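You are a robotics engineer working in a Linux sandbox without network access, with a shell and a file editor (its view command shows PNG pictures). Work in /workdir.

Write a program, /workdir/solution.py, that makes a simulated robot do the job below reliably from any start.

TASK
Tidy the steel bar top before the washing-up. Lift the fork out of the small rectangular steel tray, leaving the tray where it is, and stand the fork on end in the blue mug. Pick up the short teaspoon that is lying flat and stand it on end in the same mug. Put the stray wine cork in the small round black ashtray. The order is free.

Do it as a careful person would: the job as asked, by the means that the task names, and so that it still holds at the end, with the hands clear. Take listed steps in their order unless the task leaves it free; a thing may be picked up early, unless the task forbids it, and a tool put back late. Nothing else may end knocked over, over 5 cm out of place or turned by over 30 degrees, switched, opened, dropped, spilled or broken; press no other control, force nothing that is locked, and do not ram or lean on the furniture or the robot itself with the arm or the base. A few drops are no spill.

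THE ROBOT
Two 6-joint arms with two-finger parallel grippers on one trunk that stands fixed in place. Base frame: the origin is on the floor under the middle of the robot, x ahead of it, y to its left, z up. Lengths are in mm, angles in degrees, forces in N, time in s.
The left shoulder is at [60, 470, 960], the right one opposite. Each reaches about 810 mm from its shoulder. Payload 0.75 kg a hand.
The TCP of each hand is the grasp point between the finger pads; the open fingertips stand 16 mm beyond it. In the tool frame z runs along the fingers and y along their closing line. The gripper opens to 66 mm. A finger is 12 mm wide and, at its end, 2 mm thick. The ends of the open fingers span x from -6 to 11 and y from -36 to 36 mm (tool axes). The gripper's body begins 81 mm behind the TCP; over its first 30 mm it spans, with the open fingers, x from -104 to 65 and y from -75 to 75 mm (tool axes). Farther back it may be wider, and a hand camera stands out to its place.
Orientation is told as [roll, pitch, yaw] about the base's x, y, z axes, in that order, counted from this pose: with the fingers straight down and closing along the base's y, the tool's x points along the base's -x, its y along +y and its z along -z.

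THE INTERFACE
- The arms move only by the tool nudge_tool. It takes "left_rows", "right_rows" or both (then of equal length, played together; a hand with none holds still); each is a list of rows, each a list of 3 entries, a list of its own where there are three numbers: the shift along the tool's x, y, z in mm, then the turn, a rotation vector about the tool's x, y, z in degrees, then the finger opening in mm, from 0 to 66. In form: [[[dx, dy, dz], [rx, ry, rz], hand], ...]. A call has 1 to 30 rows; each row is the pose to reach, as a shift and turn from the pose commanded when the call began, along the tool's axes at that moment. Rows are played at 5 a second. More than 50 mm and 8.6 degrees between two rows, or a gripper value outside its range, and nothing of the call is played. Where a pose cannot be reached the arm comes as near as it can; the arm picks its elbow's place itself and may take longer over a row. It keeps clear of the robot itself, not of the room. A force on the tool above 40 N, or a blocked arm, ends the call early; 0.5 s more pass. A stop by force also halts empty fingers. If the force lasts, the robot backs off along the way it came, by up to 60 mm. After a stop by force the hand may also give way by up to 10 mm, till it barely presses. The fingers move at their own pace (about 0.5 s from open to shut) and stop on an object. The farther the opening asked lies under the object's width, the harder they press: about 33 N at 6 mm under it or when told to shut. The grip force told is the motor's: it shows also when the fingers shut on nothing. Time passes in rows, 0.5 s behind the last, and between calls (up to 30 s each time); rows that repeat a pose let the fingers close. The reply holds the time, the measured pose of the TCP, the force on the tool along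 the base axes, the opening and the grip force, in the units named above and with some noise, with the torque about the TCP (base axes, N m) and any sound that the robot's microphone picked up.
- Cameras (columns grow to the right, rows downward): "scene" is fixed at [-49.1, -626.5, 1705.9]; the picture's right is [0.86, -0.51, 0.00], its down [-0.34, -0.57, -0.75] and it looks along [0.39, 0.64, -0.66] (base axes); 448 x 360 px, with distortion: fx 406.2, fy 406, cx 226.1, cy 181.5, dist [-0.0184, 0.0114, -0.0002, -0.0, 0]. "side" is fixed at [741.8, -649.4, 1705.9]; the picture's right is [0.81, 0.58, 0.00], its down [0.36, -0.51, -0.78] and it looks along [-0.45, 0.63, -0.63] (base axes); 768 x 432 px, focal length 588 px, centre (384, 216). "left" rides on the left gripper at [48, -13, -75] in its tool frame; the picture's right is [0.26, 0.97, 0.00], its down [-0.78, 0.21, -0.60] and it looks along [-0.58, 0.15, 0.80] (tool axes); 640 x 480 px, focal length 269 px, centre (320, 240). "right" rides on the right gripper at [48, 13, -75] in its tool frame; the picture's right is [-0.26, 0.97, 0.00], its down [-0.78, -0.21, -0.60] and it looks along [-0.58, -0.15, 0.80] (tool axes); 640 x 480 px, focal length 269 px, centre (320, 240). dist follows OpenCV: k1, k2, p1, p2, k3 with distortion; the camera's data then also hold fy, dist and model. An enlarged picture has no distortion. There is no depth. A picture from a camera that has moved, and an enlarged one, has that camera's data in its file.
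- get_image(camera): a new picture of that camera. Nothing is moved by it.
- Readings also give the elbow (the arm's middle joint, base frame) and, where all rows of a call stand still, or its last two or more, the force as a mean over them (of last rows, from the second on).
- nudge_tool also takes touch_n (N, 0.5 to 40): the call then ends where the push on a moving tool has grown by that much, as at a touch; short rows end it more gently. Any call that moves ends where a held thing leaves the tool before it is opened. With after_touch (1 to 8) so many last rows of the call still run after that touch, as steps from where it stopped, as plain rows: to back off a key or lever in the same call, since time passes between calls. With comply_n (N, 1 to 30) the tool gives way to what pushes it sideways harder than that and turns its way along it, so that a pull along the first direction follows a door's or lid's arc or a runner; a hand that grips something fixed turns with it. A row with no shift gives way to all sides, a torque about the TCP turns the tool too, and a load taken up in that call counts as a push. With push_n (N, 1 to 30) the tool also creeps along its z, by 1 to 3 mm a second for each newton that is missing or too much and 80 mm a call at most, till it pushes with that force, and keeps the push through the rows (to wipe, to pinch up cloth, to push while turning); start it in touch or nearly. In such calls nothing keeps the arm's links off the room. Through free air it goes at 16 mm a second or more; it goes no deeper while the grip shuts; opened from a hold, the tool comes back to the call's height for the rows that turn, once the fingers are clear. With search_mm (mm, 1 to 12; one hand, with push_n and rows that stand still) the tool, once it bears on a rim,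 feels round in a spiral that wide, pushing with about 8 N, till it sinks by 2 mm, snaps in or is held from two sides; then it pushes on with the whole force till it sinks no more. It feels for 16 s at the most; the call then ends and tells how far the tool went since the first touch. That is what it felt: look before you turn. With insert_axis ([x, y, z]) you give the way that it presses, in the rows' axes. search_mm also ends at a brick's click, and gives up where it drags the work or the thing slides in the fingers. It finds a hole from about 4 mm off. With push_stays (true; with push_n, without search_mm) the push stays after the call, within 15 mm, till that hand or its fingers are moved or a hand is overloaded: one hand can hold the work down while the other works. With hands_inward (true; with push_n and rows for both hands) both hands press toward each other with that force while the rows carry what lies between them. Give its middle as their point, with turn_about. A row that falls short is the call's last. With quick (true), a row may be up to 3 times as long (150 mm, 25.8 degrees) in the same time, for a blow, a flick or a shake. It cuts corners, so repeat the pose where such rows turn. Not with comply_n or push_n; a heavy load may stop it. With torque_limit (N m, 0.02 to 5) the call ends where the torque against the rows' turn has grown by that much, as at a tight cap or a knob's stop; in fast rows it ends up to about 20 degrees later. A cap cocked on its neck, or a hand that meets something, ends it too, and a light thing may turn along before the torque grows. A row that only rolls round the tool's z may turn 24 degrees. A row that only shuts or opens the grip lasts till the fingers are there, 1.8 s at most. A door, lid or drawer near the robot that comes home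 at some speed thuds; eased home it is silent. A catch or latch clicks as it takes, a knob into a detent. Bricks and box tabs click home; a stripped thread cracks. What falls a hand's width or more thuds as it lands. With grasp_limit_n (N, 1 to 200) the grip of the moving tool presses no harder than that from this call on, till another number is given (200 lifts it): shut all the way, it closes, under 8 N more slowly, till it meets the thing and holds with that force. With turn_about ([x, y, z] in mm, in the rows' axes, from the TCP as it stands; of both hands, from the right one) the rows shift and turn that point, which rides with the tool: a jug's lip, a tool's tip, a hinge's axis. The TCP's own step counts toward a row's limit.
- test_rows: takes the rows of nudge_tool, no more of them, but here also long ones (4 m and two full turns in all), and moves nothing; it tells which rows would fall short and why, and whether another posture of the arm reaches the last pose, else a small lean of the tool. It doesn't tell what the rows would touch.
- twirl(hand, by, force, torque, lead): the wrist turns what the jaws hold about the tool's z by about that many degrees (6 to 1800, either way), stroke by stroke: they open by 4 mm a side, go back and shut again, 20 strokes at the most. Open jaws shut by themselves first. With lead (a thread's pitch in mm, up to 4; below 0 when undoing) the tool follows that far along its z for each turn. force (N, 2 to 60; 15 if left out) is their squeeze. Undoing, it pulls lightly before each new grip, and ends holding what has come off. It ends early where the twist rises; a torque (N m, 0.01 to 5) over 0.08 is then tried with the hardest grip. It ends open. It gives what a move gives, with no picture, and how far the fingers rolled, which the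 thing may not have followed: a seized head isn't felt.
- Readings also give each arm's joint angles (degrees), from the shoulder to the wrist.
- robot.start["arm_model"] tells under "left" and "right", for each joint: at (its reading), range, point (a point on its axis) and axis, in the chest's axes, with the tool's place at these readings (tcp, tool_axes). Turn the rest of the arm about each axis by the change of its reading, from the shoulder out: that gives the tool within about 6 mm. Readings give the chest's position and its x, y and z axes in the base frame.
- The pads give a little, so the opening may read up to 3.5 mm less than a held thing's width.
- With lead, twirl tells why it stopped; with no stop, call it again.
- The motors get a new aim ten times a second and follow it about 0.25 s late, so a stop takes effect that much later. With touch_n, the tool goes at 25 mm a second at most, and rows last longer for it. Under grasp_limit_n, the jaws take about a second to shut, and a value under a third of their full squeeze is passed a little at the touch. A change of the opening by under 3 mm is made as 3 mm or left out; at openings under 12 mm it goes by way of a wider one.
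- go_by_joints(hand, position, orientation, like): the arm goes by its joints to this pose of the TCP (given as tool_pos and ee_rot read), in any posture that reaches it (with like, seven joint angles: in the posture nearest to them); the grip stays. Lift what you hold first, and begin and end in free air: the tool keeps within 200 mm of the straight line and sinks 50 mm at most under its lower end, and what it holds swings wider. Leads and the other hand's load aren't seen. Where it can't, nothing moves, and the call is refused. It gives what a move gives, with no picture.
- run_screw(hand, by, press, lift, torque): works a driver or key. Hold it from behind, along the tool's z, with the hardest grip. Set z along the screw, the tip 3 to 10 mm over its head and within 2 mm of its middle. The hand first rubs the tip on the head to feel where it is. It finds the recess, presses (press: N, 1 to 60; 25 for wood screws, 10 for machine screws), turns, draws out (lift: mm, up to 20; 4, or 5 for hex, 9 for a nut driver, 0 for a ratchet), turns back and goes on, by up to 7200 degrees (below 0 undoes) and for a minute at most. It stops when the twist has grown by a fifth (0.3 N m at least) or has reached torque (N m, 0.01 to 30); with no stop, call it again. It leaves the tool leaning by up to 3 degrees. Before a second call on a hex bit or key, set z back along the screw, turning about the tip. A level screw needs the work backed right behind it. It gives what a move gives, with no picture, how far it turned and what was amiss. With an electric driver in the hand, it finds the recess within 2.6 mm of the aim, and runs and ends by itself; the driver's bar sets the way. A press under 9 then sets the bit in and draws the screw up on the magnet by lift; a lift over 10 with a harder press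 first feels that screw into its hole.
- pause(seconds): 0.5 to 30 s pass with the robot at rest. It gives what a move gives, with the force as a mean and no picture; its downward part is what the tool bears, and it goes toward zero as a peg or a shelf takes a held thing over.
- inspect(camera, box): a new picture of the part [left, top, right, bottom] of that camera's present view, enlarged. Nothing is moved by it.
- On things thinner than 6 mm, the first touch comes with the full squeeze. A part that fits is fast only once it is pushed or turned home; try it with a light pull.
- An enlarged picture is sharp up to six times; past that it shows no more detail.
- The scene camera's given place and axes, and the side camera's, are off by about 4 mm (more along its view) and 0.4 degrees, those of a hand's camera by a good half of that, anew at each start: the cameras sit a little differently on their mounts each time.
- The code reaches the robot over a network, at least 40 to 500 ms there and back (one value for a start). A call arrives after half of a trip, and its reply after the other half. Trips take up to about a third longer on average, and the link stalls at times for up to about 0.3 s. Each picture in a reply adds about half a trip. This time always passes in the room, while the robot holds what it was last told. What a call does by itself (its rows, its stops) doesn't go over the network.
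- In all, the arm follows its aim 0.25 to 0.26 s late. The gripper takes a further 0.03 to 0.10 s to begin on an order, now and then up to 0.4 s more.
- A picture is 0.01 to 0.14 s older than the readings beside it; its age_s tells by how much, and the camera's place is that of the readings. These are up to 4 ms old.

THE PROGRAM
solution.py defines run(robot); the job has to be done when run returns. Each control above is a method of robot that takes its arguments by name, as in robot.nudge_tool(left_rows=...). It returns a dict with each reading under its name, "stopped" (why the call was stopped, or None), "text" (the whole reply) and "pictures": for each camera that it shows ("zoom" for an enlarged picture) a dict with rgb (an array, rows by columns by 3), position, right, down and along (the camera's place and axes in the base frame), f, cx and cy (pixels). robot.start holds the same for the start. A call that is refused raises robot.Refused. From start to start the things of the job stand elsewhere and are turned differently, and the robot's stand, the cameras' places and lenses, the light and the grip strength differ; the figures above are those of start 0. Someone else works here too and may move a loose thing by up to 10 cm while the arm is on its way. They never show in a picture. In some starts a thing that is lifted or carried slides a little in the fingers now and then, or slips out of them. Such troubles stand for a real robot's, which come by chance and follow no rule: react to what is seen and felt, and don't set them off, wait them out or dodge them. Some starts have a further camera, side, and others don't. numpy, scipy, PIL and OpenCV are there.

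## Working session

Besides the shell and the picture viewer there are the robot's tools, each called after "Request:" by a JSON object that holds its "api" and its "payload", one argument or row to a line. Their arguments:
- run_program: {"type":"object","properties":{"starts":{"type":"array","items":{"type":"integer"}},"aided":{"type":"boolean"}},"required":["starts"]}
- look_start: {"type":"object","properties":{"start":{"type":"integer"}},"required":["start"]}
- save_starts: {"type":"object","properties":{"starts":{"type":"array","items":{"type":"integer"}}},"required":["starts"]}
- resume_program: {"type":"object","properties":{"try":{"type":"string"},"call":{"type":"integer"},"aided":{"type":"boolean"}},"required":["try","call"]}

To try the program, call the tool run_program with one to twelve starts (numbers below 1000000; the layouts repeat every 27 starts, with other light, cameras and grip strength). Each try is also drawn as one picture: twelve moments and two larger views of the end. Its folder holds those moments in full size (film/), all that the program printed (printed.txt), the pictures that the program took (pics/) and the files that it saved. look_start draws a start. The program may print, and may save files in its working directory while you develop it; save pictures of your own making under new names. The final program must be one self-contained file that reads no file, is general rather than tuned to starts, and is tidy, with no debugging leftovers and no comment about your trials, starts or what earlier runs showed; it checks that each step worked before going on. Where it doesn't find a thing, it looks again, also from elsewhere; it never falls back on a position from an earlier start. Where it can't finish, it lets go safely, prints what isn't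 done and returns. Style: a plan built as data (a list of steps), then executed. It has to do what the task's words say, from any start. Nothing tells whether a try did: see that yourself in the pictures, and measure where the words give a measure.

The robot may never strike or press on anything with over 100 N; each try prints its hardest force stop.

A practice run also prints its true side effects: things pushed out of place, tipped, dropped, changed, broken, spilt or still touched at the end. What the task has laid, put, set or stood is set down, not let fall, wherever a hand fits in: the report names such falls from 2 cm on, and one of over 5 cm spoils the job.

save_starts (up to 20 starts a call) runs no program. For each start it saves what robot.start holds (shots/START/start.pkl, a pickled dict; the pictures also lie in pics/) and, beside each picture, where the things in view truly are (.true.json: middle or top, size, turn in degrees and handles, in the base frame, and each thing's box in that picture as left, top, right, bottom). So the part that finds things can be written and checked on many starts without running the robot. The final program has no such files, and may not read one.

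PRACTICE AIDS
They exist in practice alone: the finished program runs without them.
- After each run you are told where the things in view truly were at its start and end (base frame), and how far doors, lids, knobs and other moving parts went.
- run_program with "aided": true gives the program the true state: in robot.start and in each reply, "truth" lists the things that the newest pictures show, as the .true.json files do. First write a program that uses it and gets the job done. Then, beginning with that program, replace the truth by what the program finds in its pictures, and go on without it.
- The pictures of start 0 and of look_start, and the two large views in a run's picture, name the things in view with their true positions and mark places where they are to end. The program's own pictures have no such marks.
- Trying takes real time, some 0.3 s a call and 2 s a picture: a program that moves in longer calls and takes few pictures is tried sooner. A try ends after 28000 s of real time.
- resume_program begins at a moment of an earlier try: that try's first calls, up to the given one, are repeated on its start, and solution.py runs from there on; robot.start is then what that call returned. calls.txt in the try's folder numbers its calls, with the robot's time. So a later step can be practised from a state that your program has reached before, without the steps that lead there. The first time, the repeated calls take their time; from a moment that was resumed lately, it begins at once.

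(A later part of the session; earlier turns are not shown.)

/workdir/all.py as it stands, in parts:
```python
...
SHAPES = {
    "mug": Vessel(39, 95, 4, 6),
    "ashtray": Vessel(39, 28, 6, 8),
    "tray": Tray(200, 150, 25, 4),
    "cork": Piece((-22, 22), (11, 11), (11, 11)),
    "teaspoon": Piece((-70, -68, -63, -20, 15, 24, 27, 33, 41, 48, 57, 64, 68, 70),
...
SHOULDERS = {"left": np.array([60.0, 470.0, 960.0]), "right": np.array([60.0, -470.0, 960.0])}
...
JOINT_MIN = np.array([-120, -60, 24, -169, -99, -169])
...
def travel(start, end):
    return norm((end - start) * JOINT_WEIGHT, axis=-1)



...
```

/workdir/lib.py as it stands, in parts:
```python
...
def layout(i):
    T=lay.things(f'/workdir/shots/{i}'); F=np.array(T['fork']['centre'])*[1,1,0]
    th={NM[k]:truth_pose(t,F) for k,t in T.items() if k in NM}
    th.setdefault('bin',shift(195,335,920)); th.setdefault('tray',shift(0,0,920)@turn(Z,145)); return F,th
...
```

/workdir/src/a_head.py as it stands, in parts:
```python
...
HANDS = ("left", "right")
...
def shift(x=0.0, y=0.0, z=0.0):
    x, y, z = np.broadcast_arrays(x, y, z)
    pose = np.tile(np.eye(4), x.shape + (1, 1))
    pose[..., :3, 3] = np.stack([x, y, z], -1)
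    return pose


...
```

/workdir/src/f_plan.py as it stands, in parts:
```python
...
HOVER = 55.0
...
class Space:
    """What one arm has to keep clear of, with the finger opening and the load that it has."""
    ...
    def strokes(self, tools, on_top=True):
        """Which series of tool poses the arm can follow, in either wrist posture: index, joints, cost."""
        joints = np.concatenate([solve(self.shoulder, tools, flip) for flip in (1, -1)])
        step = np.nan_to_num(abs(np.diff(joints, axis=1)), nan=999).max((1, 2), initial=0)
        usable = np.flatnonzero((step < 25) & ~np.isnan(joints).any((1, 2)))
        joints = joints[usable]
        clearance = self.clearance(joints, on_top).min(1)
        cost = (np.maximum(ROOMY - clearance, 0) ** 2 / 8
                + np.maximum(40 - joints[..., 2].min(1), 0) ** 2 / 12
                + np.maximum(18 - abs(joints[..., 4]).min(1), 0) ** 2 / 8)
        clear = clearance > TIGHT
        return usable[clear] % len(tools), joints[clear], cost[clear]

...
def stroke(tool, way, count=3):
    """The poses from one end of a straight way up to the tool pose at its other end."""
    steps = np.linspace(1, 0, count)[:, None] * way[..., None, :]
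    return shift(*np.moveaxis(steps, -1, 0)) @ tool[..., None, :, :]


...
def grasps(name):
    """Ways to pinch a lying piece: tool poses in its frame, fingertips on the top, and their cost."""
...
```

```bash
cd /workdir && cat src/i_job.py dev.py lib.py show.py sv.py t13.py
```

```text
# ---------------------------------------------------------------------------- the job

@dataclass(frozen=True)
class Errand:
    piece: str
    vessel: str
    goals: Callable      # gives the poses that the piece may be left in
    rise: float          # from how high above them it is lowered
    width: tuple         # the least and the most that the opening reads when it is held
    opening: float       # of the fingers, to take it
    parting: float       # and to let it go


SURVEY = (("right", ((-130, 130), (-90, 90))), ("right", ((-100, 260), (70, 250))),
          ("left", ((-140, 60), (340, 580))), ("left", ((-140, 80), (130, 370))))


def lattice(area, z=TOP):
    (x0, x1), (y0, y1) = area
    return grid(np.linspace(x0, x1, 5), np.linspace(y0, y1, 5), [z]).T


class Tidier:
    def __init__(self, robot):
        self.robot = robot
        self.calibration = Calibration()
        self.arms = {hand: Arm(robot, hand, self.calibration) for hand in HANDS}
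        self.things = {}
        self.latest = dict(robot.start["pictures"])      # each camera's last picture
        self.arm = None

    def others(self, *names):
        return {name: pose for name, pose in self.things.items() if name not in names}

    def space(self, arm, *ignored, **changes):
        other = next(other for other in self.arms.values() if other is not arm)
        load = arm.load and carry(arm.load[1], SHAPES[arm.load[0]].balls())
        margin = 0 if self.calibration.fits[arm.hand] else 25
        space = Space(arm.hand, arm.shoulder, self.others(*ignored), other.balls(), arm.gap, load, margin)
        return replace(space, **changes)

    def go(self, arm, joints):
        if travel(arm.joints, joints) > 2:
            arm.follow(self.space(arm).route(arm.joints, joints), 0.8 if arm.load else 1)

    def rest(self, *hands):
        for hand in hands:
            self.go(self.arms[hand], REST)

    # ------------------------------------------------------------------------ looking

    def view(self, camera, picture):
        arm = self.arms.get(camera)
        pose = self.calibration.camera_pose(camera, told_pose(picture), arm and arm.readings)
        view = make_view(picture, pose, np.vstack([other.balls() for other in self.arms.values() if other is not arm]))
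        return without_fingers(view, camera, arm.gap) if arm else view

    def learn(self, camera, picture):
        arm = self.arms.get(camera)
        located = self.calibration.fits["bar"]
        return self.calibration.learn(self.view(camera, picture), camera, told_pose(picture), arm and arm.readings,
                                      blockers_of(self.things) if located else np.zeros((0, 4)))

    def snap(self, hand):
        return self.learn(hand, self.robot.get_image(camera=hand)["pictures"][hand])

    def zoom(self, camera, points):
        """An enlarged picture from a fixed camera that takes in the points."""
        whole = self.view(camera, self.latest[camera])
        size, pixels = np.array(whole.free.shape[::-1]), whole.pixels(points)
        half = np.clip((np.ptp(pixels, axis=0) / size).max() / 2, 0.1, 0.5) * size
        middle = np.clip((pixels.min(0) + pixels.max(0)) / 2, half, size - half)
        box = np.round([*middle - half, *middle + half]).astype(int).tolist()
        return self.robot.inspect(camera=camera, box=box)["pictures"]["zoom"]

    def look_from_afar(self, arm, points, distances, near=None, tried=(), *ignored):
        """Brings a hand's camera to a new place from which it sees the points, and takes a picture."""
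        tools, cost = viewpoints(arm.hand, points.mean(0), distances)
        space = self.space(arm)
        which, joints, strain = replace(space, margin=space.margin + ROOMY).strokes(tools[:, None], on_top=False)
        if not len(which):
            raise Setback(f"the {arm.hand} hand finds no place to look from")
        cameras = tools[which] @ hand_camera(arm.hand)
        seen = replace(self.view(arm.hand, self.latest[arm.hand]), pose=cameras).sees(points, blockers_of(self.others(*ignored)))
        cost = (cost[which] + strain + 100 * (1 - seen.mean(1))
                + travel(arm.joints if near is None else near, joints[:, 0]) / 6)
        for view in tried:
            cost += np.maximum(130 - norm(cameras[:, :3, 3] - view.pose[:3, 3], axis=1), 0) / 2
        self.go(arm, joints[cost.argmin(), 0])
        return self.snap(arm.hand)

    def survey(self):
        views = []
        for camera in ("side", "scene"):
            if camera in self.latest:
                self.learn(camera, self.latest[camera])
                for area in (((-150, 280), (-130, 280)), ((-150, 250), (180, 600))):
                    views.append(self.learn(camera, self.zoom(camera, lattice(area))))
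        self.spot(["bin", "cups", "mug"], views)
        for hand, area in SURVEY:
            views.append(self.look_from_afar(self.arms[hand], lattice(area), (310, 380)))
            if area is SURVEY[1][1]:
                self.rest(hand)
        self.spot(SHAPES, views)

    def spot(self, names, views):
        for name in names:
            pose = detect(name, views, STEEL, self.others(name))
            if pose is not None:
                self.things[name] = pose

    def marks(self, name):
        shape = SHAPES[name]
        if isinstance(shape, Vessel):
            return transform(self.things[name] @ turn(Z, np.arange(0, 360, 30)), np.array([[shape.radius, 0, shape.height]]))[:, 0]
        return transform(self.things[name], shape.balls()[:, :3])

    # ------------------------------------------------------------------------ handling

    def placings(self, errand, arm, grip):
        """The ways to lower a piece, held by this grip, into its vessel: tool poses, joints and cost."""
        goals, cost = errand.goals(errand.piece, self.things[errand.vessel])
        tools = shift(z=4) @ goals @ grip
        poses = np.concatenate([stroke(tools, np.array([0, 0, errand.rise])), tools[:, None] @ shift(z=-35)], 1)
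        space = self.space(arm, errand.piece, gap=errand.parting, load=None, other_arm=np.array([[0, 0, 0, 0.0]]))
        which, joints, strain = space.strokes(poses)
        return poses[which], joints, cost[which] + strain

    def choose(self, errand, arms):
        """The arm, the grip and the joints above it that suit both the taking and the placing best."""
        grips, awkward = grasps(errand.piece)
        tools = self.things[errand.piece] @ grips
        best = (np.inf,)
        for arm in arms:
            space = self.space(arm, errand.piece, gap=errand.opening, other_arm=np.array([[0, 0, 0, 0.0]]))
            which, joints, cost = space.strokes(stroke(tools, -HOVER * tools[:, :3, 2]))
            cost += awkward[which]
            for k in np.argsort(cost):
                if cost[k] < best[0]:
                    _, ends, end_cost = self.placings(errand, arm, grips[which[k]])
                    total = cost[k] + (end_cost + travel(joints[k, 0], ends[:, 0]) / 10).min(initial=np.inf)
                    if total < best[0]:
                        best = total, arm, grips[which[k]], joints[k, 0]
        if best[0] == np.inf:
            raise Setback(f"no grip on the {errand.piece} gets it into the {errand.vessel}")
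        return best[1:]

    def holds(self, errand):
        if not errand.width[0] < self.arm.gap < errand.width[1]:
            raise Setback(f"the fingers do not hold the {errand.piece}")

    def pick(self, errand):
        name = errand.piece
        arm, grip, above = self.choose(errand, self.arms.values())
        self.arm = arm
        self.rest(*set(HANDS) - {arm.hand})
        self.spot([name], [self.look_from_afar(arm, self.marks(name), (200, 260), above)])
        arm, grip, above = self.choose(errand, [arm])
        self.go(arm, above)
        self.spot([name], [self.snap(arm.hand)])
        tool = self.things[name] @ grip
        arm.opening = errand.opening
        arm.glide(tool @ shift(z=-25))
        arm.glide(shift(z=7) @ tool)
        arm.touch_down(21)
        arm.grip(0)
        self.holds(errand)
        touched = arm.tool
        del self.things[name]
        arm.load = name, inverse(grip)
        arm.glide(touched @ shift(z=-HOVER))
        self.holds(errand)
        self.snap(arm.hand)

    def place(self, errand):
        arm = self.arm
        grip = inverse(arm.load[1])
        poses, joints, cost = self.placings(errand, arm, grip)
        k = (cost + travel(arm.joints, joints[:, 0]) / 10).argmin()
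        self.go(arm, joints[k, 0])
        self.holds(errand)
        views = [self.snap(arm.hand)]
        points = np.vstack([self.marks(errand.vessel) + [0, 0, z] for z in (-100, 170)])
        views += [self.view(camera, self.zoom(camera, points)) for camera in ("side", "scene") if camera in self.latest]
        if errand.vessel == "mug":
            other = next(other for other in self.arms.values() if other is not arm)
            hanging = transform(arm.tool @ arm.load[1], SHAPES[errand.piece].balls()[:, :3])
            views.append(self.look_from_afar(other, np.vstack([self.marks("mug"), hanging]), (260, 330, 400), None, (), "mug"))
            self.rest(other.hand)
        self.spot([errand.vessel], views)
        poses, joints, cost = self.placings(errand, arm, grip)
        k = (cost + travel(arm.joints, joints[:, 0]) / 3).argmin()
        self.go(arm, joints[k, 0])
        arm.glide(poses[k, 1], 0.4)
        arm.glide(shift(z=3) @ poses[k, 2], 0.4)
        arm.touch_down(9)
        arm.grip(errand.parting)
        arm.load = None
        arm.glide(arm.tool @ shift(z=-35))
        arm.opening = OPEN
        arm.glide(shift(z=30) @ arm.tool)

    def confirm(self, errand):
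        self.look_from_afar(self.arm, self.marks(errand.vessel), (200, 260), None, (), errand.vessel)


ERRANDS = (Errand("cork", "ashtray", lying_poses, 45, (15, 26), 42, 31),
           Errand("teaspoon", "mug", standing_poses, 105, (0.6, 14), 30, 22),
           Errand("fork", "mug", standing_poses, 110, (0.6, 14), 30, 22))


def run(robot):
    tidier = Tidier(robot)
    tidier.survey()
    for errand in ERRANDS:
        try:
            tidier.pick(errand)
            tidier.place(errand)
            tidier.confirm(errand)
        except Setback as setback:
            print(errand.piece, setback)
            arm = tidier.arm
            try:
                arm.grip(30); arm.load = None; arm.glide(arm.tool @ shift(z=-50)); arm.grip(OPEN)
            except Setback as setback:
                print(setback)
    tidier.rest(*HANDS)


# ======== development shim
import pickle as _pk, time as _time, traceback as _tb
_NM={'table bin':'bin','sleeve of plastic cups':'cups','mug':'mug','ashtray':'ashtray','sausage tray':'tray','wine cork':'cork','teaspoon':'teaspoon','fork':'fork'}
_L=dict(calls=[],views=[],events=[],detects=[]); _T={}; _S={}
def _truth(r):
    for t in r.get('truth') or []:
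        if t['name'] in _NM: _T[_NM[t['name']]]=t
    return {_NM[t['name']]:t for t in r.get('truth') or [] if t['name'] in _NM}
class _Rob:
    def __init__(s,r): s.r=r; s.start=r.start; s.Refused=r.Refused; _truth(r.start)
    def __getattr__(s,n):
        def call(**k):
            r=getattr(s.r,n)(**k); td=_S.get('tidier')
            _L['calls'].append(dict(name=n,args=k,reply={a:b for a,b in r.items() if a not in('pictures','truth')},truth=_truth(r),phase=_S.get('phase'),steps=_S.pop('steps',None),
                state=td and td.calibration.state.copy(),load=td and {h:a.load for h,a in td.arms.items()}))
            return r
        return call
def _wrap(cls,name,pre=None,post=None):
    f=getattr(cls,name)
    def g(self,*a,**k):
        if pre: pre(self,*a,**k)
        r=f(self,*a,**k)
        if post: post(self,r,*a,**k)
        return r
    setattr(cls,name,g)
def _keep(self,v,camera,picture):
    arm=self.arms.get(camera)
    for e in _L['views']:
        if e['id'] is picture:
            e.update(pose=v.pose,fits=dict(self.calibration.fits)); _S.setdefault('vid',{})[id(v.rgb)]=e['n']; _S.setdefault('hold',[]).append(v.rgb); return
    if any(picture is p for p in self.robot.start['pictures'].values()) and _L['calls']: return
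    e=dict(id=picture,n=len(_L['views']),camera=camera,jpg=cv2.imencode('.jpg',v.rgb,[1,96])[1],lens=v.lens,pose=v.pose,prior=v.pose,arms=v.arms,told=told_pose(picture),joints=arm and arm.readings,gap=arm and arm.gap,
        load=arm and arm.load,truth=dict(_T),phase=_S.get('phase'),call=len(_L['calls']),things=dict(self.things),fits=dict(self.calibration.fits))
    _L['views'].append(e); _S.setdefault('vid',{})[id(v.rgb)]=e['n']; _S.setdefault('hold',[]).append(v.rgb)
_wrap(Tidier,'view',post=_keep); _wrap(Tidier,'learn',post=_keep)
_wrap(Tidier,'__init__',post=lambda s,r,*a:_S.update(tidier=s))
_wrap(Arm,'send',pre=lambda s,m:_S.setdefault('steps',(s.hand,s.joints[None],s.joints,s.slack)))
_wrap(Arm,'play',pre=lambda s,steps,**k:_S.update(steps=(s.hand,np.array(steps),s.joints,s.slack)))
for _n in ('survey','pick','place','confirm'):
    _wrap(Tidier,_n,pre=lambda s,*a,_n=_n:_S.update(phase=_n+(' '+a[0].piece if a else '')))
_detect=detect
def detect(name,views,area,things,*a,**k):
    if CHEAT and name in _T:
        t=_T[name]; c=np.array(t['centre'])-_S['F']; p=shift(c[0],c[1],t['foot_top_z'][0])@turn(Z,t['yaw'])
        p=p@shift(-18) if name=='mug' else p
    else: p=_detect(name,views,area,things,*a,**k)
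    _L['detects'].append(dict(name=name,views=[_S['vid'].get(id(v.rgb)) for v in views],area=area,things=things,result=p,truth=_T.get(name),phase=_S.get('phase'),call=len(_L['calls']),args=(a,k)))
    return p
_run=run
def run(robot):
    r=_Rob(robot); t0=_time.process_time()
    if 'fork' in _T or 'tray' in _T: _S['F']=_L['F']=np.array(_T.get('fork',_T.get('tray'))['centre'])*[1,1,0]
    if CHEAT:
        Calibration.WITHIN_REACH=_S['F'][:2]+[6,-6]; Calibration.DOUBTS['bar']=(8,8)
    _L['start']={a:b for a,b in robot.start.items() if a not in('pictures',)}
    try: _run(r)
    except Exception: _tb.print_exc(limit=-4)
    finally:
        for e in _L['views']: del e['id']
        _pk.dump(_L,open('log.pkl','wb')); print('cpu',round(_time.process_time()-t0),'calls',len(_L['calls']))
import glob,pickle,time,sys,os
os.environ.setdefault('OMP_NUM_THREADS','1'); os.environ.setdefault('OPENBLAS_NUM_THREADS','1')
exec(compile(''.join(open(f).read() for f in sorted(glob.glob('/workdir/src/*.py'))),'/workdir/all.py','exec'))
open('/workdir/all.py','w').write(''.join(open(f).read() for f in sorted(glob.glob('/workdir/src/*.py'))))
from mont import mont
import lay
np.set_printoptions(suppress=True,linewidth=170,precision=1)
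NM={'table bin':'bin','sleeve of plastic cups':'cups','mug':'mug','ashtray':'ashtray','sausage tray':'tray','wine cork':'cork','teaspoon':'teaspoon','fork':'fork'}
def truth_pose(t,F):
    c=np.array(t['centre'])-F; p=shift(c[0],c[1],t['foot_top_z'][0])@turn(Z,t['yaw'])
    return p@shift(-18) if t['name']=='mug' else p
def layout(i):
    T=lay.things(f'/workdir/shots/{i}'); F=np.array(T['fork']['centre'])*[1,1,0]
    th={NM[k]:truth_pose(t,F) for k,t in T.items() if k in NM}
    th.setdefault('bin',shift(195,335,920)); th.setdefault('tray',shift(0,0,920)@turn(Z,145)); return F,th
def own(h,q):
    s=-1 if h=='left' else 1
    return np.array([s*q[0],q[1],q[3],s*q[4],q[5],s*q[6]])
from lib import *
def load(d):
    return pickle.load(open(glob.glob(f'/workdir/runs/{d}')[0]+'/log.pkl','rb'))
def img(e): return cv2.imdecode(e['jpg'],1)
def mkview(e):
    v=View(img(e),e['lens'],e['pose'],np.pad(np.ones(np.subtract(img(e).shape[:2],6),np.float32),3),e['arms'])
    return without_fingers(v,e['camera'],e['gap']) if e['camera'] in HANDS else v
if __name__=='__main__':
    L=load(sys.argv[1]); F=L.get('F',np.zeros(3))
    for i,c in enumerate(L['calls']):
        if len(sys.argv)>2 and not any(w in c['phase'] for w in sys.argv[2:]): continue
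        if c['steps'] is None: print(i+1,c['phase'],c['name'],c['args']); continue
        h,steps,j0,sl=c['steps']; cal=Calibration(); cal.state=c['state']; r=c['reply']
        q=own(h,r[h+'_joint angles'])+cal.joint_errors(h); T=links(cal.shoulder(h),q)[1]; W=links(cal.shoulder(h),steps[-1])[1]
        n=c['phase'].split()[-1]; t=c['truth'].get(n)
        print(i+1,c['phase'][:10],h[0],len(steps),'tcp',T[:3,3],'err',(T-W)[:3,3],'F',np.round(r[h+'_contact_force']),'gap',r[h+'_finger_gap'],r['stopped'] or '',t and (np.array(t['centre'])-F,t['yaw'],t['tilt']) or '')
from show import *
L=load(sys.argv[1]); ids=eval(sys.argv[2]); sc=float(sys.argv[3]) if len(sys.argv)>3 else .75
V=[L['views'][i] for i in ids if i<len(L['views'])]
mont([cv2.resize(img(e)[...,::-1],None,fx=sc*640/img(e).shape[1],fy=sc*640/img(e).shape[1],interpolation=cv2.INTER_AREA) for e in V],4,'v/a.png',[f"{e['n']} {e['camera']} {e['phase']}" for e in V])
from show import *
from multiprocessing import Pool
cv2.setNumThreads(1)
def err(name,p,t):
    per={'cork':180,'tray':180,'fork':360,'teaspoon':360}.get(name); a=abs((heading(p)-heading(t)+per/2)%per-per/2) if per else 0
    return norm((p-t)[:2,3]),a
def one(d):
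    L=load(d[5:]); V=[mkview(e) for e in L['views'] if e['phase']=='survey' and (e['camera'] in HANDS or (e['call']>0 and e['camera']=='scene'))]
    T=L['views'][len(V)]['truth']; T={k:truth_pose(t,L['F']-[2,1.3,0]) for k,t in [e for e in L['views'] if e['phase']=='survey'][-1]['truth'].items() if k in SHAPES}
    line=d[9:]; th={}; t0=time.time()
    for name in APPEARANCES:
        C=candidates(name,V,((-150,270),(-110,600)),th); e=err(name,C[0][2],T[name]); th[name]=T[name]
        other=[c for c in C if norm((c[2]-T[name])[:2,3])>15]
        line+=f' | {name[:4]} {C[0][0]:.2f}/{other[0][0] if other else 0:.2f} n{C[0][1]:.1f} e{e[0]:.0f},{e[1]:.0f}'
    return line+f' {time.time()-t0:.0f}s'
if __name__=='__main__':
    for l in Pool(2).map(one,sorted(glob.glob('runs/'+sys.argv[1]))): print(l)
```

View /workdir/start0/pics/000_side.png

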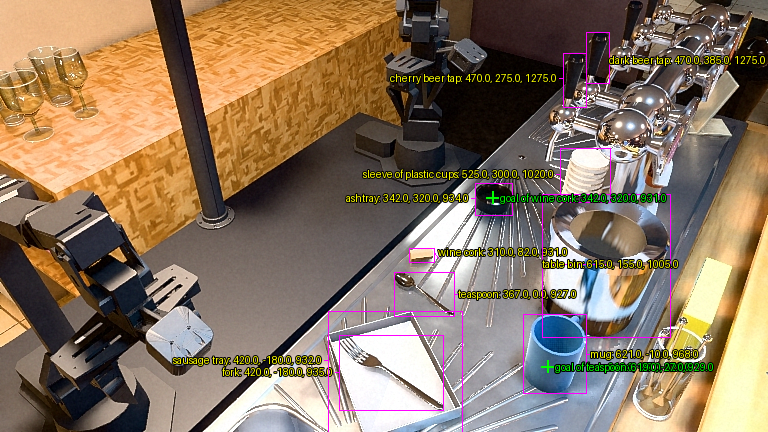

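```bash
cd /workdir && ls runs runs/008_start1 && python sv.py 008_start1 "range(0,24)" 0.6 && cat p1.py t9.py t10.py mont.py lay.py
```

```text
runs:
003_start0
004_start0
004_start4
004_start7
004_start9
005_start0
006_start0
007_start0
008_start1
008_start2
008_start3
008_start4
008_start5
008_start6
008_start7
008_start8

runs/008_start1:
calls.txt
film
film.png
log.pkl
pics
printed.txt
solution.py
exec(''.join(open(f'src/{n}.py').read() for n in ('a_head','b_bar','c_kin','f_plan')))
import pickle,time,sys
from lay import things
NM={'table bin':'bin','sleeve of plastic cups':'cups','mug':'mug','ashtray':'ashtray','sausage tray':'tray','wine cork':'cork','teaspoon':'teaspoon','fork':'fork'}
def truth_pose(t,F):
    c=np.array(t['centre'])-F; p=shift(c[0],c[1],t['foot_top_z'][0])@turn(Z,t['yaw'])
    return p@shift(-18) if t['name']=='mug' else p
def layout(i):
    T=things(f'shots/{i}'); F=np.array(T['fork']['centre'])*[1,1,0]
    th={NM[k]:truth_pose(t,F) for k,t in T.items() if k in NM}
    th.setdefault('bin',shift(195,335,920)); th.setdefault('tray',shift(0,0,920)@turn(Z,145)); return F,th
if __name__=='__main__':
  s=pickle.load(open('shots/0/start.pkl','rb')); c=s['pictures']['right']
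  q=np.array(s['right_joint angles'])[[0,1,3,4,5,6]]; print((links(SHOULDERS['right'],q)[1]@hand_camera('right')).round(3),c['right'],c['down'],c['along'],c['position'])
  far=np.array([[0,0,9999.,1]])
  for i in range(27):
    F,th=layout(i); line=f'{i:2d}'
    for name,goal in (('cork','ashtray'),('teaspoon','mug'),('fork','mug')):
        pose=th.pop(name); G,gc=grasps(name); best=(999,); ng=0
        P,pc=(lying_poses if name=='cork' else standing_poses)(name,th[goal])
        for hand in HANDS:
            sp=Space(hand,SHOULDERS[hand]-F,th,far,gap=40 if name=='cork' else 30)
            tools=pose@G; ii,J,c=sp.strokes(stroke(tools,-HOVER*tools[:,:3,2])); c=c+gc[ii]; ng+=len(ii)
            sp.gap=30 if name=='cork' else 20
            for k in np.argsort(c):
                if c[k]>best[0]: break
                T=P@G[ii[k]]; i2,J2,c2=sp.strokes(stroke(T,np.array([0,0,45. if name=='cork' else 105]))) if name!='cork' else Space(hand,sp.shoulder,th,far,gap=30).strokes(stroke(shift(z=5)@T,np.array([0,0,45.])))
                if len(i2)==0: continue
                tot=c[k]+c2+pc[i2]+travel(J[k,0],J2[:,0])/10; m=tot.argmin()
                if tot[m]<best[0]: best=(tot[m],hand[0],round(float(np.degrees(np.arcsin(G[ii[k],0,2])))),round(float(np.degrees(np.arcsin(G[ii[k],1,2])))),round(float(np.degrees(np.arcsin(-T[i2[m],2,2])))),round(float(c[k])),round(float(c2[m])))
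        line+=f' | {name[:4]} n={ng:3d} {best[0]:4.0f} {str(best[1:]):28s}'
    print(line)
from show import *
def track(L):
    out=[]; st=L['start']; cmd={}; last={}
    for h in HANDS:
        q=own(h,st[h+'_joint angles']); cmd[h]=links(SHOULDERS[h],q)[1]; last[h]=(q,q)
    for i,c in enumerate(L['calls']):
        if c['name']!='nudge_tool': continue
        h=c['steps'][0]; r=c['reply']
        if r['stopped']: break
        rows=c['args'][h+'_rows']; q=own(h,r[h+'_joint angles'])
        P=cmd[h]@twist(np.array([a[1]+a[0] for a in rows])); cmd[h]=P[-1]
        qc=solve(SHOULDERS[h],P,np.sign(q[4]),spare=50)
        out.append(dict(i=i+1,h=h,q=q,qc=qc[-1],dq=q-last[h][0],dc=qc[-1]-last[h][1],path=qc,t=r['t'],phase=c['phase'],F=r[h+'_contact_force'])); last[h]=(q,qc[-1])
    return out
if __name__=='__main__':
    L=load(sys.argv[1])
    for o in track(L):
        if o['h']==sys.argv[2]: print(o['i'],o['t'],'read-cmd',o['q']-o['qc'],'dcmd',o['dc'],'dq',o['dq'])
from show import *
for d in sorted(glob.glob(f'runs/{sys.argv[1]}')):
    L=load(d[5:]); F=L['F']; out={}
    for i,c in enumerate(L['calls']):
        if c['steps'] is None: continue
        h=c['steps'][0]; ld=c['load'][h]; r=c['reply']
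        if not ld or ld[0] not in c['truth'] or r[h+'_finger_gap']>(25 if ld[0]=='cork' else 15): continue
        cal=Calibration(); cal.state=c['state']; T=links(cal.shoulder(h),own(h,r[h+'_joint angles'])+cal.joint_errors(h))[1]
        t=c['truth'][ld[0]]; e=transform(inverse(T@ld[1]),(np.array(t['centre'])-F)[None])[0]-[0,0,t['size'][2]/2 if 0 else {'cork':11,'fork':11,'teaspoon':7}[ld[0]]]
        out.setdefault(ld[0],[]).append(f"{e.round().astype(int).tolist()}".replace(' ',''));g=r[h+'_finger_gap']; out[ld[0]][0]=out[ld[0]][0].split('g')[0]+f'g{g}'
    print(d[5:],' | '.join(k[:4]+' '+' '.join(v[:2]+v[2:][-1:]) for k,v in out.items()))
import cv2,numpy as np,sys
def mont(ims,cols,out,labels=None):
    h=max(i.shape[0] for i in ims); w=max(i.shape[1] for i in ims)
    rows=(len(ims)+cols-1)//cols
    M=np.zeros((rows*h,cols*w,3),np.uint8)
    for k,i in enumerate(ims):
        i=i.copy()
        if i.ndim==2: i=cv2.cvtColor(i,cv2.COLOR_GRAY2BGR)
        if labels: cv2.putText(i,str(labels[k]),(4,16),0,0.55,(0,255,0),2)
        M[k//cols*h:k//cols*h+i.shape[0],k%cols*w:k%cols*w+i.shape[1]]=i
    cv2.imwrite(out,M)
import pickle,json,glob,sys,numpy as np
def things(d):
    T={}
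    for f in glob.glob(d+'/pics/*.true.json'):
        for t in json.load(open(f))['things']: T[t['name']]=t
    return T
if __name__=='__main__':
  for i in sorted(int(p.split('/')[1]) for p in glob.glob('shots/*')):
    d=f'shots/{i}'; s=pickle.load(open(d+'/start.pkl','rb')); T=things(d)
    print(i,list(s['pictures']),s['left_tool_pos'],s['right_tool_pos'],s['chest position'], s['pictures']['scene']['position'])
    for n in ['fork','sausage tray','teaspoon','wine cork','ashtray','mug','table bin','sleeve of plastic cups','cherry beer tap']+[k for k in T if k not in ['fork','sausage tray','teaspoon','wine cork','ashtray','mug','table bin','sleeve of plastic cups','cherry beer tap','dark beer tap','sink spout','hot tap','cold tap']]:
        t=T.get(n)
        print('    ',n,t and (t['centre'],t.get('size'),t.get('yaw'),t.get('tilt'),t.get('foot_top_z')))
```

View /workdir/v/a.png

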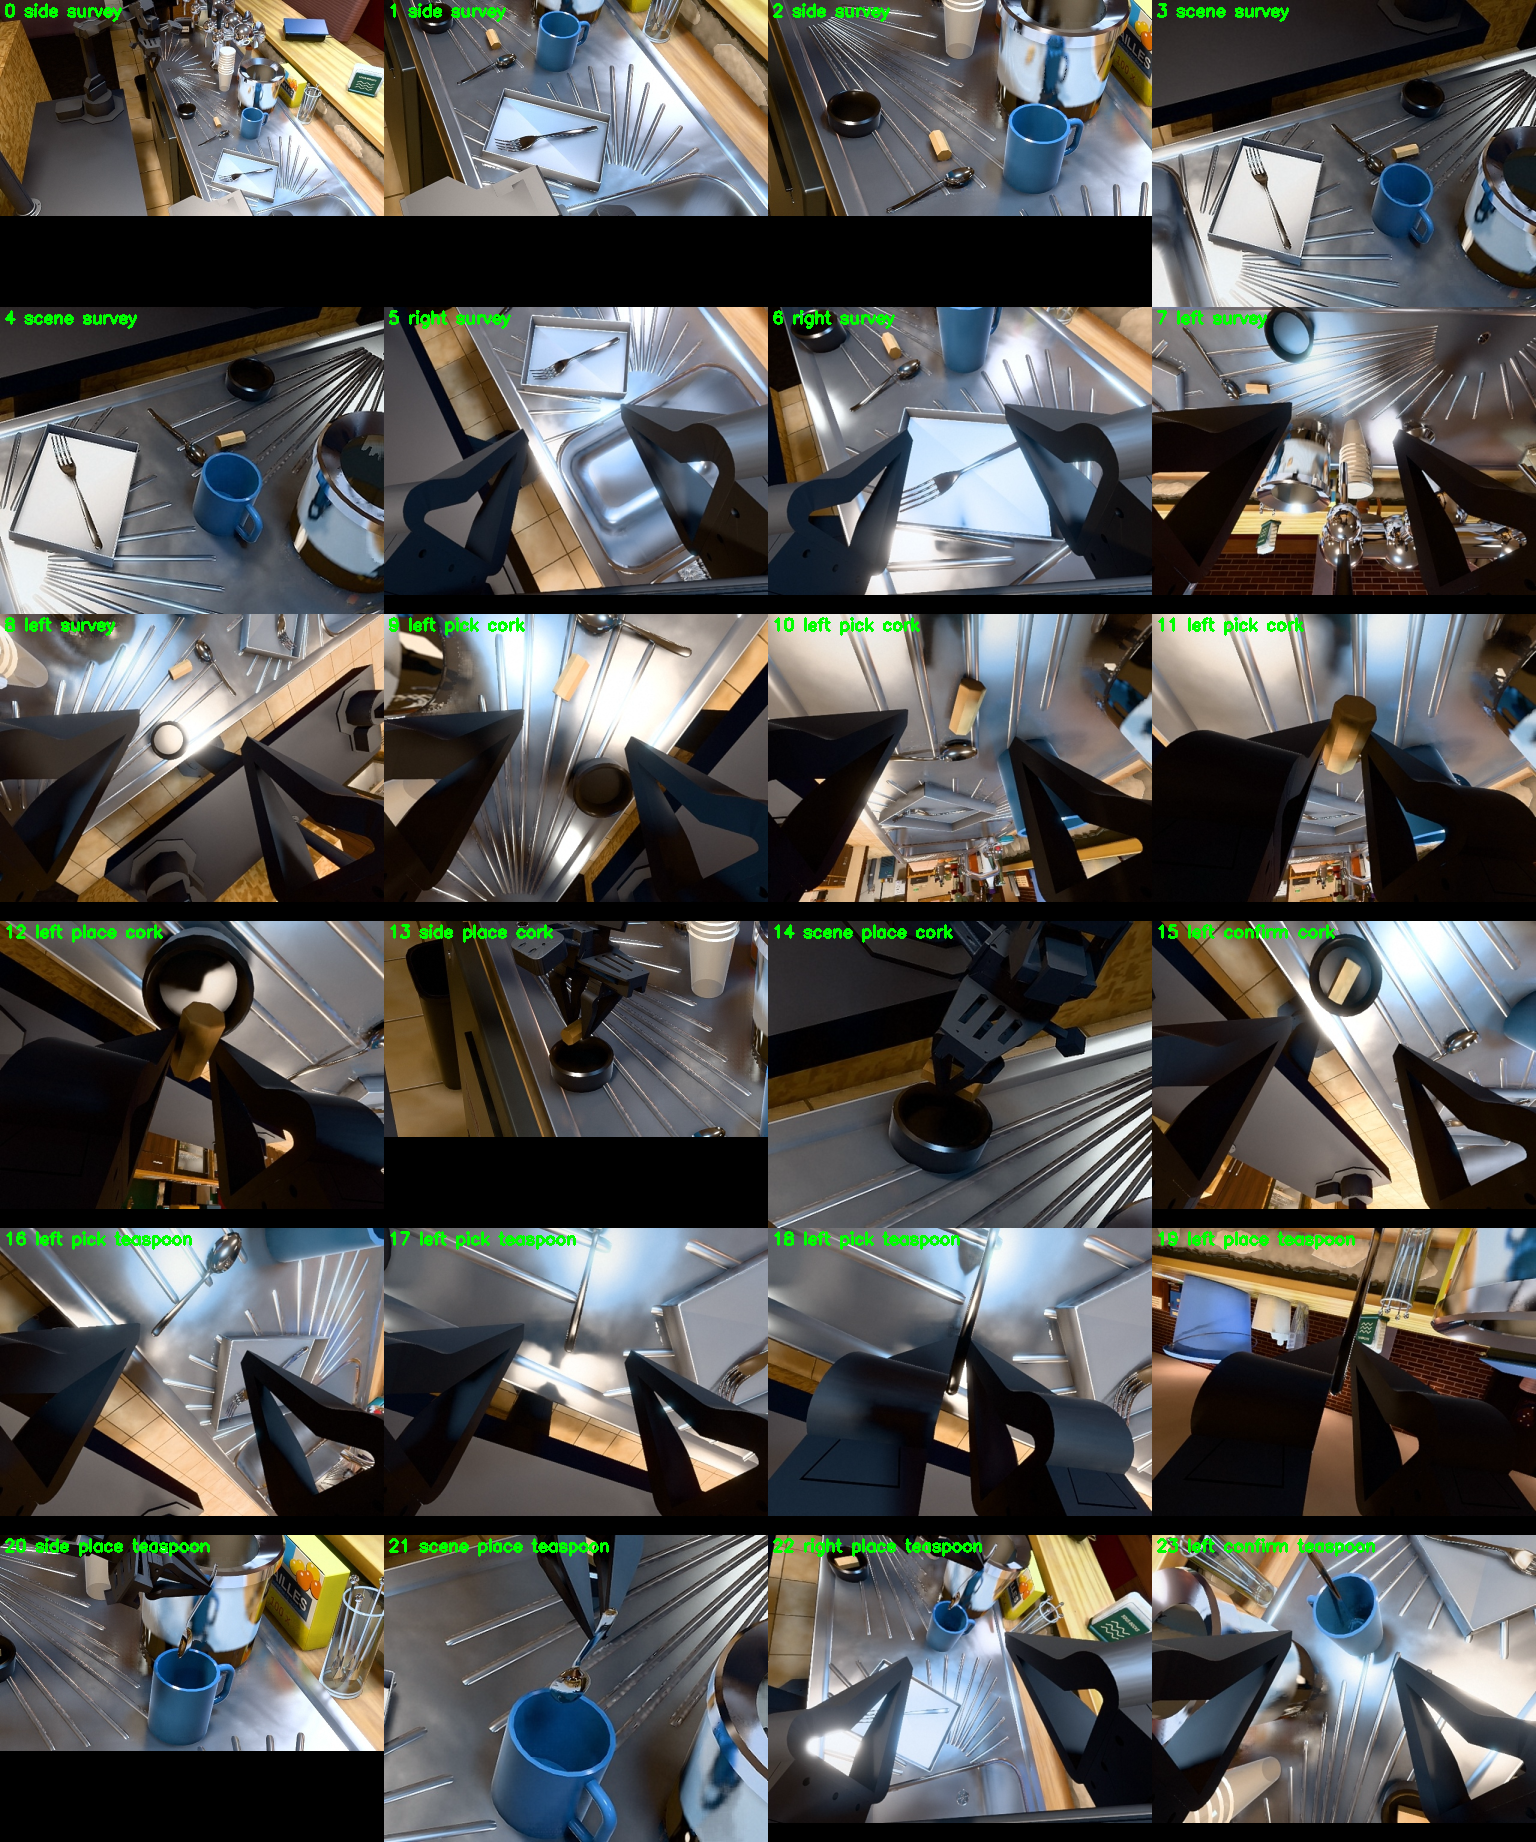

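```bash
cd /workdir && cat > p2.py <<'EOF'
from lib import *
import lib
from multiprocessing import Pool
cv2.setNumThreads(1)
far=np.array([[0,0,9999.,1]])
def one(a):
    i,elb,ringr=a
    JOINT_MIN[2]=elb
    F,th=layout(i); th={k:v for k,v in th.items() if k in SHAPES}; line=f'{i:2d}'
    if ringr:
        lib.MUG_HANDLE=tuple(((66*np.cos(a),66*np.sin(a),72),(66*np.cos(a+.52),66*np.sin(a+.52),72),10) for a in np.arange(12)*.523)+tuple(((66*np.cos(a),66*np.sin(a),40),(66*np.cos(a+.52),66*np.sin(a+.52),40),10) for a in np.arange(12)*.523)
    for name,goal in (('cork','ashtray'),('teaspoon','mug'),('fork','mug')):
        pose=th.pop(name); G,gc=grasps(name); best=(999,); ng=0
        P,pc=(lying_poses if name=='cork' else standing_poses)(name,th[goal])
        for hand in HANDS:
            sp=Space(hand,SHOULDERS[hand]-F,th,far,gap=42 if name=='cork' else 30)
            tools=pose@G; ii,J,c=sp.strokes(stroke(tools,-HOVER*tools[:,:3,2])); c=c+gc[ii]; ng+=len(ii)
            sp.gap=31 if name=='cork' else 22
            for k in np.argsort(c):
                if c[k]>best[0]: break
                T=shift(z=4)@P@G[ii[k]]; i2,J2,c2=sp.strokes(np.concatenate([stroke(T,np.array([0,0,45. if name=='cork' else 105])),T[:,None]@shift(z=-35)],1))
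                if len(i2)==0: continue
                tot=c[k]+c2+pc[i2]+travel(J[k,0],J2[:,0])/10; m=tot.argmin()
                if tot[m]<best[0]: best=(tot[m],hand[0],round(float(np.degrees(np.arcsin(G[ii[k],0,2])))),round(float(np.degrees(np.arcsin(G[ii[k],1,2])))),round(float(np.degrees(np.arcsin(-T[i2[m],2,2])))),round(float(c[k])),round(float(c2[m])),int(J[k,:,2].min()),int(J2[m,:,2].min()))
        line+=f' | {name[:4]} {ng:3d} {best[0]:4.0f} {str(best[1:]).replace(" ",""):30s}'
    return line
if __name__=='__main__':
    for l in Pool(2).map(one,[(i,int(sys.argv[1]),int(sys.argv[2])) for i in range(27)]): print(l)
EOF
sed -i 's/np.maximum(40 - joints\[..., 2\].min(1), 0) \*\* 2 \/ 12/np.maximum(58 - joints[..., 2].min(1), 0) ** 2 \/ 12/' src/f_plan.py
time python p2.py 42 1
```

```text
 0 | cork 116   44 ('l',0,-10,90,11,23,87,109)    | teas 152  999 ()                             | fork 170   34 ('r',8,0,-2,2,9,53,52)        
 1 | cork  34   42 ('l',-15,-10,75,13,23,66,77)   | teas 124   23 ('l',24,0,24,5,8,54,49)        | fork  74  999 ()                            
 2 | cork  92   41 ('l',0,10,90,11,23,59,56)      | teas 158   10 ('r',24,0,32,4,0,87,67)        | fork 182   10 ('r',16,0,24,4,0,52,60)       
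 3 | cork  88   44 ('l',0,-10,90,11,23,84,99)     | teas 124  999 ()                             | fork 132   80 ('r',0,-8,8,55,18,51,56)      
 4 | cork  21   62 ('l',-30,-9,60,31,23,85,95)    | teas 170   21 ('l',16,0,16,2,10,63,51)       | fork 182   10 ('r',16,0,24,4,0,52,60)       
 5 | cork  23   49 ('l',-15,-10,75,16,23,57,89)   | teas 220   68 ('r',8,8,8,52,4,51,54)         | fork 182   27 ('r',16,0,16,7,11,56,46)      
 6 | cork  86   44 ('l',-15,-10,75,13,23,65,77)   | teas 132  999 ()                             | fork 152   25 ('r',8,0,8,1,14,54,51)        
 7 | cork  20   50 ('l',30,9,60,18,23,91,98)      | teas 148    9 ('l',16,0,24,2,1,55,58)        | fork 116  999 ()                            
 8 | cork  48   41 ('l',-15,10,75,13,23,90,88)    | teas 174  999 ()                             | fork 152  999 ()                            
 9 | cork  54   44 ('l',-15,10,75,13,23,61,81)    | teas 194   26 ('r',8,0,8,4,10,83,48)         | fork 152   34 ('r',8,0,-2,1,8,54,62)        
10 | cork  86   40 ('l',0,-10,90,11,23,65,57)     | teas  74  999 ()                             | fork 132   80 ('r',0,-8,8,55,19,51,53)      
11 | cork  37   46 ('l',15,10,75,13,24,89,53)     | teas 116   54 ('r',0,0,8,34,15,43,56)        | fork 182   16 ('r',16,0,16,4,2,52,53)       
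12 | cork  95   45 ('l',15,-10,75,13,23,59,83)    | teas 102  999 ()                             | fork 182   10 ('r',16,0,24,4,1,52,54)       
13 | cork  41   42 ('l',-15,10,75,13,23,87,95)    | teas 138  999 ()                             | fork 182   10 ('r',16,0,24,4,0,52,60)       
14 | cork  56   41 ('l',0,10,90,12,23,55,68)      | teas  72  999 ()                             | fork 152   26 ('r',8,0,8,1,15,54,50)        
15 | cork  34   42 ('l',0,10,90,11,23,63,85)      | teas 216   10 ('r',16,0,24,2,1,55,65)        | fork 182   10 ('r',16,0,24,4,0,52,60)       
16 | cork  76   43 ('l',0,-10,90,13,23,53,62)     | teas 154   50 ('r',0,0,8,11,33,46,49)        | fork 182   28 ('r',16,0,6,4,1,52,54)        
17 | cork  36   44 ('l',-15,10,75,16,23,70,79)    | teas  98  999 ()                             | fork 182   15 ('r',16,0,16,4,1,52,54)       
18 | cork  50   43 ('l',15,10,75,13,23,74,84)     | teas 164   31 ('r',0,0,8,6,19,55,59)         | fork 152   25 ('r',8,0,8,1,11,54,56)        
19 | cork  55   42 ('l',15,-10,75,14,23,90,89)    | teas 172   12 ('l',16,0,24,5,1,51,58)        | fork 116  999 ()                            
20 | cork  78   44 ('l',15,10,75,13,23,91,108)    | teas 226   34 ('r',8,0,8,15,6,50,51)         | fork 182   33 ('r',8,0,-2,0,9,64,51)        
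21 | cork  27   42 ('l',-15,10,75,13,23,87,100)   | teas 282    9 ('l',16,0,24,2,1,68,56)        | fork 170   16 ('r',8,0,24,2,8,53,51)        
22 | cork  62   49 ('l',15,-10,75,18,23,51,68)    | teas 120   81 ('r',0,-8,8,63,12,44,61)       | fork 182   17 ('r',16,0,16,4,3,52,52)       
23 | cork  20   42 ('l',15,-10,75,13,23,70,67)    | teas  80  999 ()                             | fork 132   80 ('r',0,-8,8,55,19,51,53)      
24 | cork  42   46 ('l',15,10,75,13,23,74,98)     | teas  48  999 ()                             | fork 116  999 ()                            
25 | cork  16   49 ('l',-15,10,75,21,23,73,80)    | teas 120  999 ()                             | fork 142   31 ('r',0,0,16,9,15,53,53)       
26 | cork  42   44 ('l',15,-10,75,13,23,83,102)   | teas 144   87 ('l',0,8,16,57,24,45,58)       | fork 152  114 ('r',8,-8,-2,69,21,43,50)     
real	0m59.320s
user	1m53.473s
sys	0m0.235s
```

```bash
cd /workdir && python p2.py 42 0 | cut -c1-3,50-; python p2.py 28 1 | cut -c1-3,50-
```

```text
 0  | teas 152   73 ('r',-8,-8,0,60,7,46,55)       | fork 170   13 ('r',0,0,0,0,2,65,54)         
 1  | teas 124   22 ('l',24,0,24,5,7,54,49)        | fork  74  999 ()                            
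 2  | teas 166    9 ('r',16,0,24,3,0,80,73)        | fork 182    6 ('r',0,0,8,0,0,75,64)         
 3  | teas 124   52 ('r',-16,0,-8,19,27,45,59)     | fork 132   19 ('r',0,0,8,10,3,47,53)        
 4  | teas 182   17 ('l',16,0,16,2,4,63,51)        | fork 182    6 ('r',0,0,8,0,0,75,64)         
 5  | teas 220   55 ('r',-16,0,-8,20,27,44,56)     | fork 182   12 ('r',0,0,0,0,0,75,60)         
 6  | teas 132   51 ('r',-16,0,-8,16,27,47,73)     | fork 152    6 ('r',0,0,8,0,1,67,55)         
 7  | teas 148    9 ('l',16,0,24,2,0,55,58)        | fork 116   41 ('r',-8,0,-8,10,21,50,61)     
 8  | teas 174   34 ('l',-8,0,-8,4,20,57,46)       | fork 152  118 ('r',-8,8,-18,47,48,52,42)    
 9  | teas 194   18 ('r',0,0,0,4,1,75,59)          | fork 152   17 ('r',0,0,0,0,6,67,49)         
10  | teas  74  999 ()                             | fork 132   24 ('r',0,0,8,10,9,47,53)        
11  | teas 116   30 ('r',-8,0,0,16,8,56,62)        | fork 182   11 ('r',0,0,0,0,0,75,60)         
12  | teas 102   47 ('r',-16,0,-8,14,27,48,61)     | fork 182    6 ('r',8,0,16,0,0,64,59)        
13  | teas 149   25 ('r',-8,0,8,3,16,57,56)        | fork 182    6 ('r',0,0,8,0,0,75,64)         
14  | teas  72   82 ('r',-16,-8,-8,51,24,54,67)    | fork 152   11 ('r',0,0,0,0,0,67,57)         
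15  | teas 223    9 ('r',16,0,24,2,0,55,65)        | fork 182    6 ('r',0,0,8,0,0,75,64)         
16  | teas 154   40 ('r',-8,0,0,1,30,58,48)        | fork 182   26 ('r',8,0,-2,0,3,64,52)        
17  | teas  98   74 ('r',-8,8,0,61,6,45,64)        | fork 182    6 ('r',0,0,8,0,0,75,58)         
18  | teas 164   12 ('r',0,0,8,5,1,55,59)          | fork 152    8 ('r',0,0,8,0,2,67,53)         
19  | teas 174   11 ('l',16,0,24,5,0,51,58)        | fork 116   41 ('r',-8,0,-8,10,21,50,61)     
20  | teas 226   24 ('r',-8,0,0,7,10,55,53)        | fork 182   23 ('r',0,0,0,5,6,77,53)         
21  | teas 286    8 ('l',8,0,16,0,1,61,59)         | fork 170    6 ('r',0,0,16,0,0,65,61)        
22  | teas 120   30 ('r',-8,0,8,7,16,49,61)        | fork 182    6 ('r',0,0,8,0,0,75,56)         
23  | teas  80  999 ()                             | fork 132   24 ('r',0,0,8,10,9,47,53)        
24  | teas  63  999 ()                             | fork 116   41 ('r',-8,0,-8,10,21,50,61)     
25  | teas 120   43 ('r',-16,0,-8,10,27,50,65)     | fork 142    7 ('r',0,0,16,0,0,59,58)        
26  | teas 144   82 ('l',-8,8,14,49,22,55,65)      | fork 152   26 ('r',0,0,-10,3,0,52,61)       
 0  | teas 192  120 ('r',0,-8,8,84,30,36,50)       | fork 180   34 ('r',8,0,-2,2,9,53,52)        
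 1  | teas 167   23 ('l',24,0,24,5,8,54,49)        | fork  86  999 ()                            
 2  | teas 176   10 ('r',24,0,32,4,0,87,67)        | fork 188   10 ('r',16,0,24,4,0,52,60)       
 3  | teas 153  999 ()                             | fork 144   63 ('r',0,0,8,36,20,39,54)       
 4  | teas 215   21 ('l',16,0,16,2,10,63,51)       | fork 188   10 ('r',16,0,24,4,0,52,60)       
 5  | teas 262   68 ('r',8,8,8,52,4,51,54)         | fork 188   27 ('r',16,0,16,7,11,56,46)      
 6  | teas 168  999 ()                             | fork 160   25 ('r',8,0,8,1,14,54,51)        
 7  | teas 173    9 ('l',16,0,24,2,1,55,58)        | fork 126  173 ('r',0,-8,8,95,73,35,32)      
 8  | teas 208   81 ('l',0,0,0,18,53,44,40)        | fork 162  999 ()                            
 9  | teas 206   26 ('r',8,0,8,4,10,83,48)         | fork 160   34 ('r',8,0,-2,1,8,54,62)        
10  | teas 110  999 ()                             | fork 144   65 ('r',0,0,8,36,22,39,51)       
11  | teas 127   54 ('r',0,0,8,34,15,43,56)        | fork 188   16 ('r',16,0,16,4,2,52,53)       
12  | teas 136  999 ()                             | fork 188   10 ('r',16,0,24,4,1,52,54)       
13  | teas 155  999 ()                             | fork 188   10 ('r',16,0,24,4,0,52,60)       
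14  | teas  94  999 ()                             | fork 160   26 ('r',8,0,8,1,15,54,50)        
15  | teas 234   10 ('r',16,0,24,2,1,55,65)        | fork 188   10 ('r',16,0,24,4,0,52,60)       
16  | teas 182   50 ('r',0,0,8,11,33,46,49)        | fork 188   28 ('r',16,0,6,4,1,52,54)        
17  | teas 127  106 ('r',0,8,16,74,24,39,57)       | fork 188   15 ('r',16,0,16,4,1,52,54)       
18  | teas 177   31 ('r',0,0,8,6,19,55,59)         | fork 160   25 ('r',8,0,8,1,11,54,56)        
19  | teas 202   12 ('l',16,0,24,5,1,51,58)        | fork 126  173 ('r',0,-8,8,95,73,35,32)      
20  | teas 260   34 ('r',8,0,8,15,6,50,51)         | fork 188   33 ('r',8,0,-2,0,9,64,51)        
21  | teas 310    9 ('l',16,0,24,2,1,68,56)        | fork 180   16 ('r',8,0,24,2,8,53,51)        
22  | teas 129   81 ('r',0,-8,8,63,12,44,61)       | fork 188   17 ('r',16,0,16,4,3,52,52)       
23  | teas 112  999 ()                             | fork 144   65 ('r',0,0,8,36,22,39,51)       
24  | teas  68  999 ()                             | fork 126  173 ('r',0,-8,8,95,73,35,32)      
25  | teas 167  137 ('r',0,-8,16,106,24,34,59)     | fork 152   31 ('r',0,0,16,9,15,53,53)       
26  | teas 181   87 ('l',0,8,16,57,24,45,58)       | fork 162   83 ('r',8,0,8,28,45,41,38)       
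```

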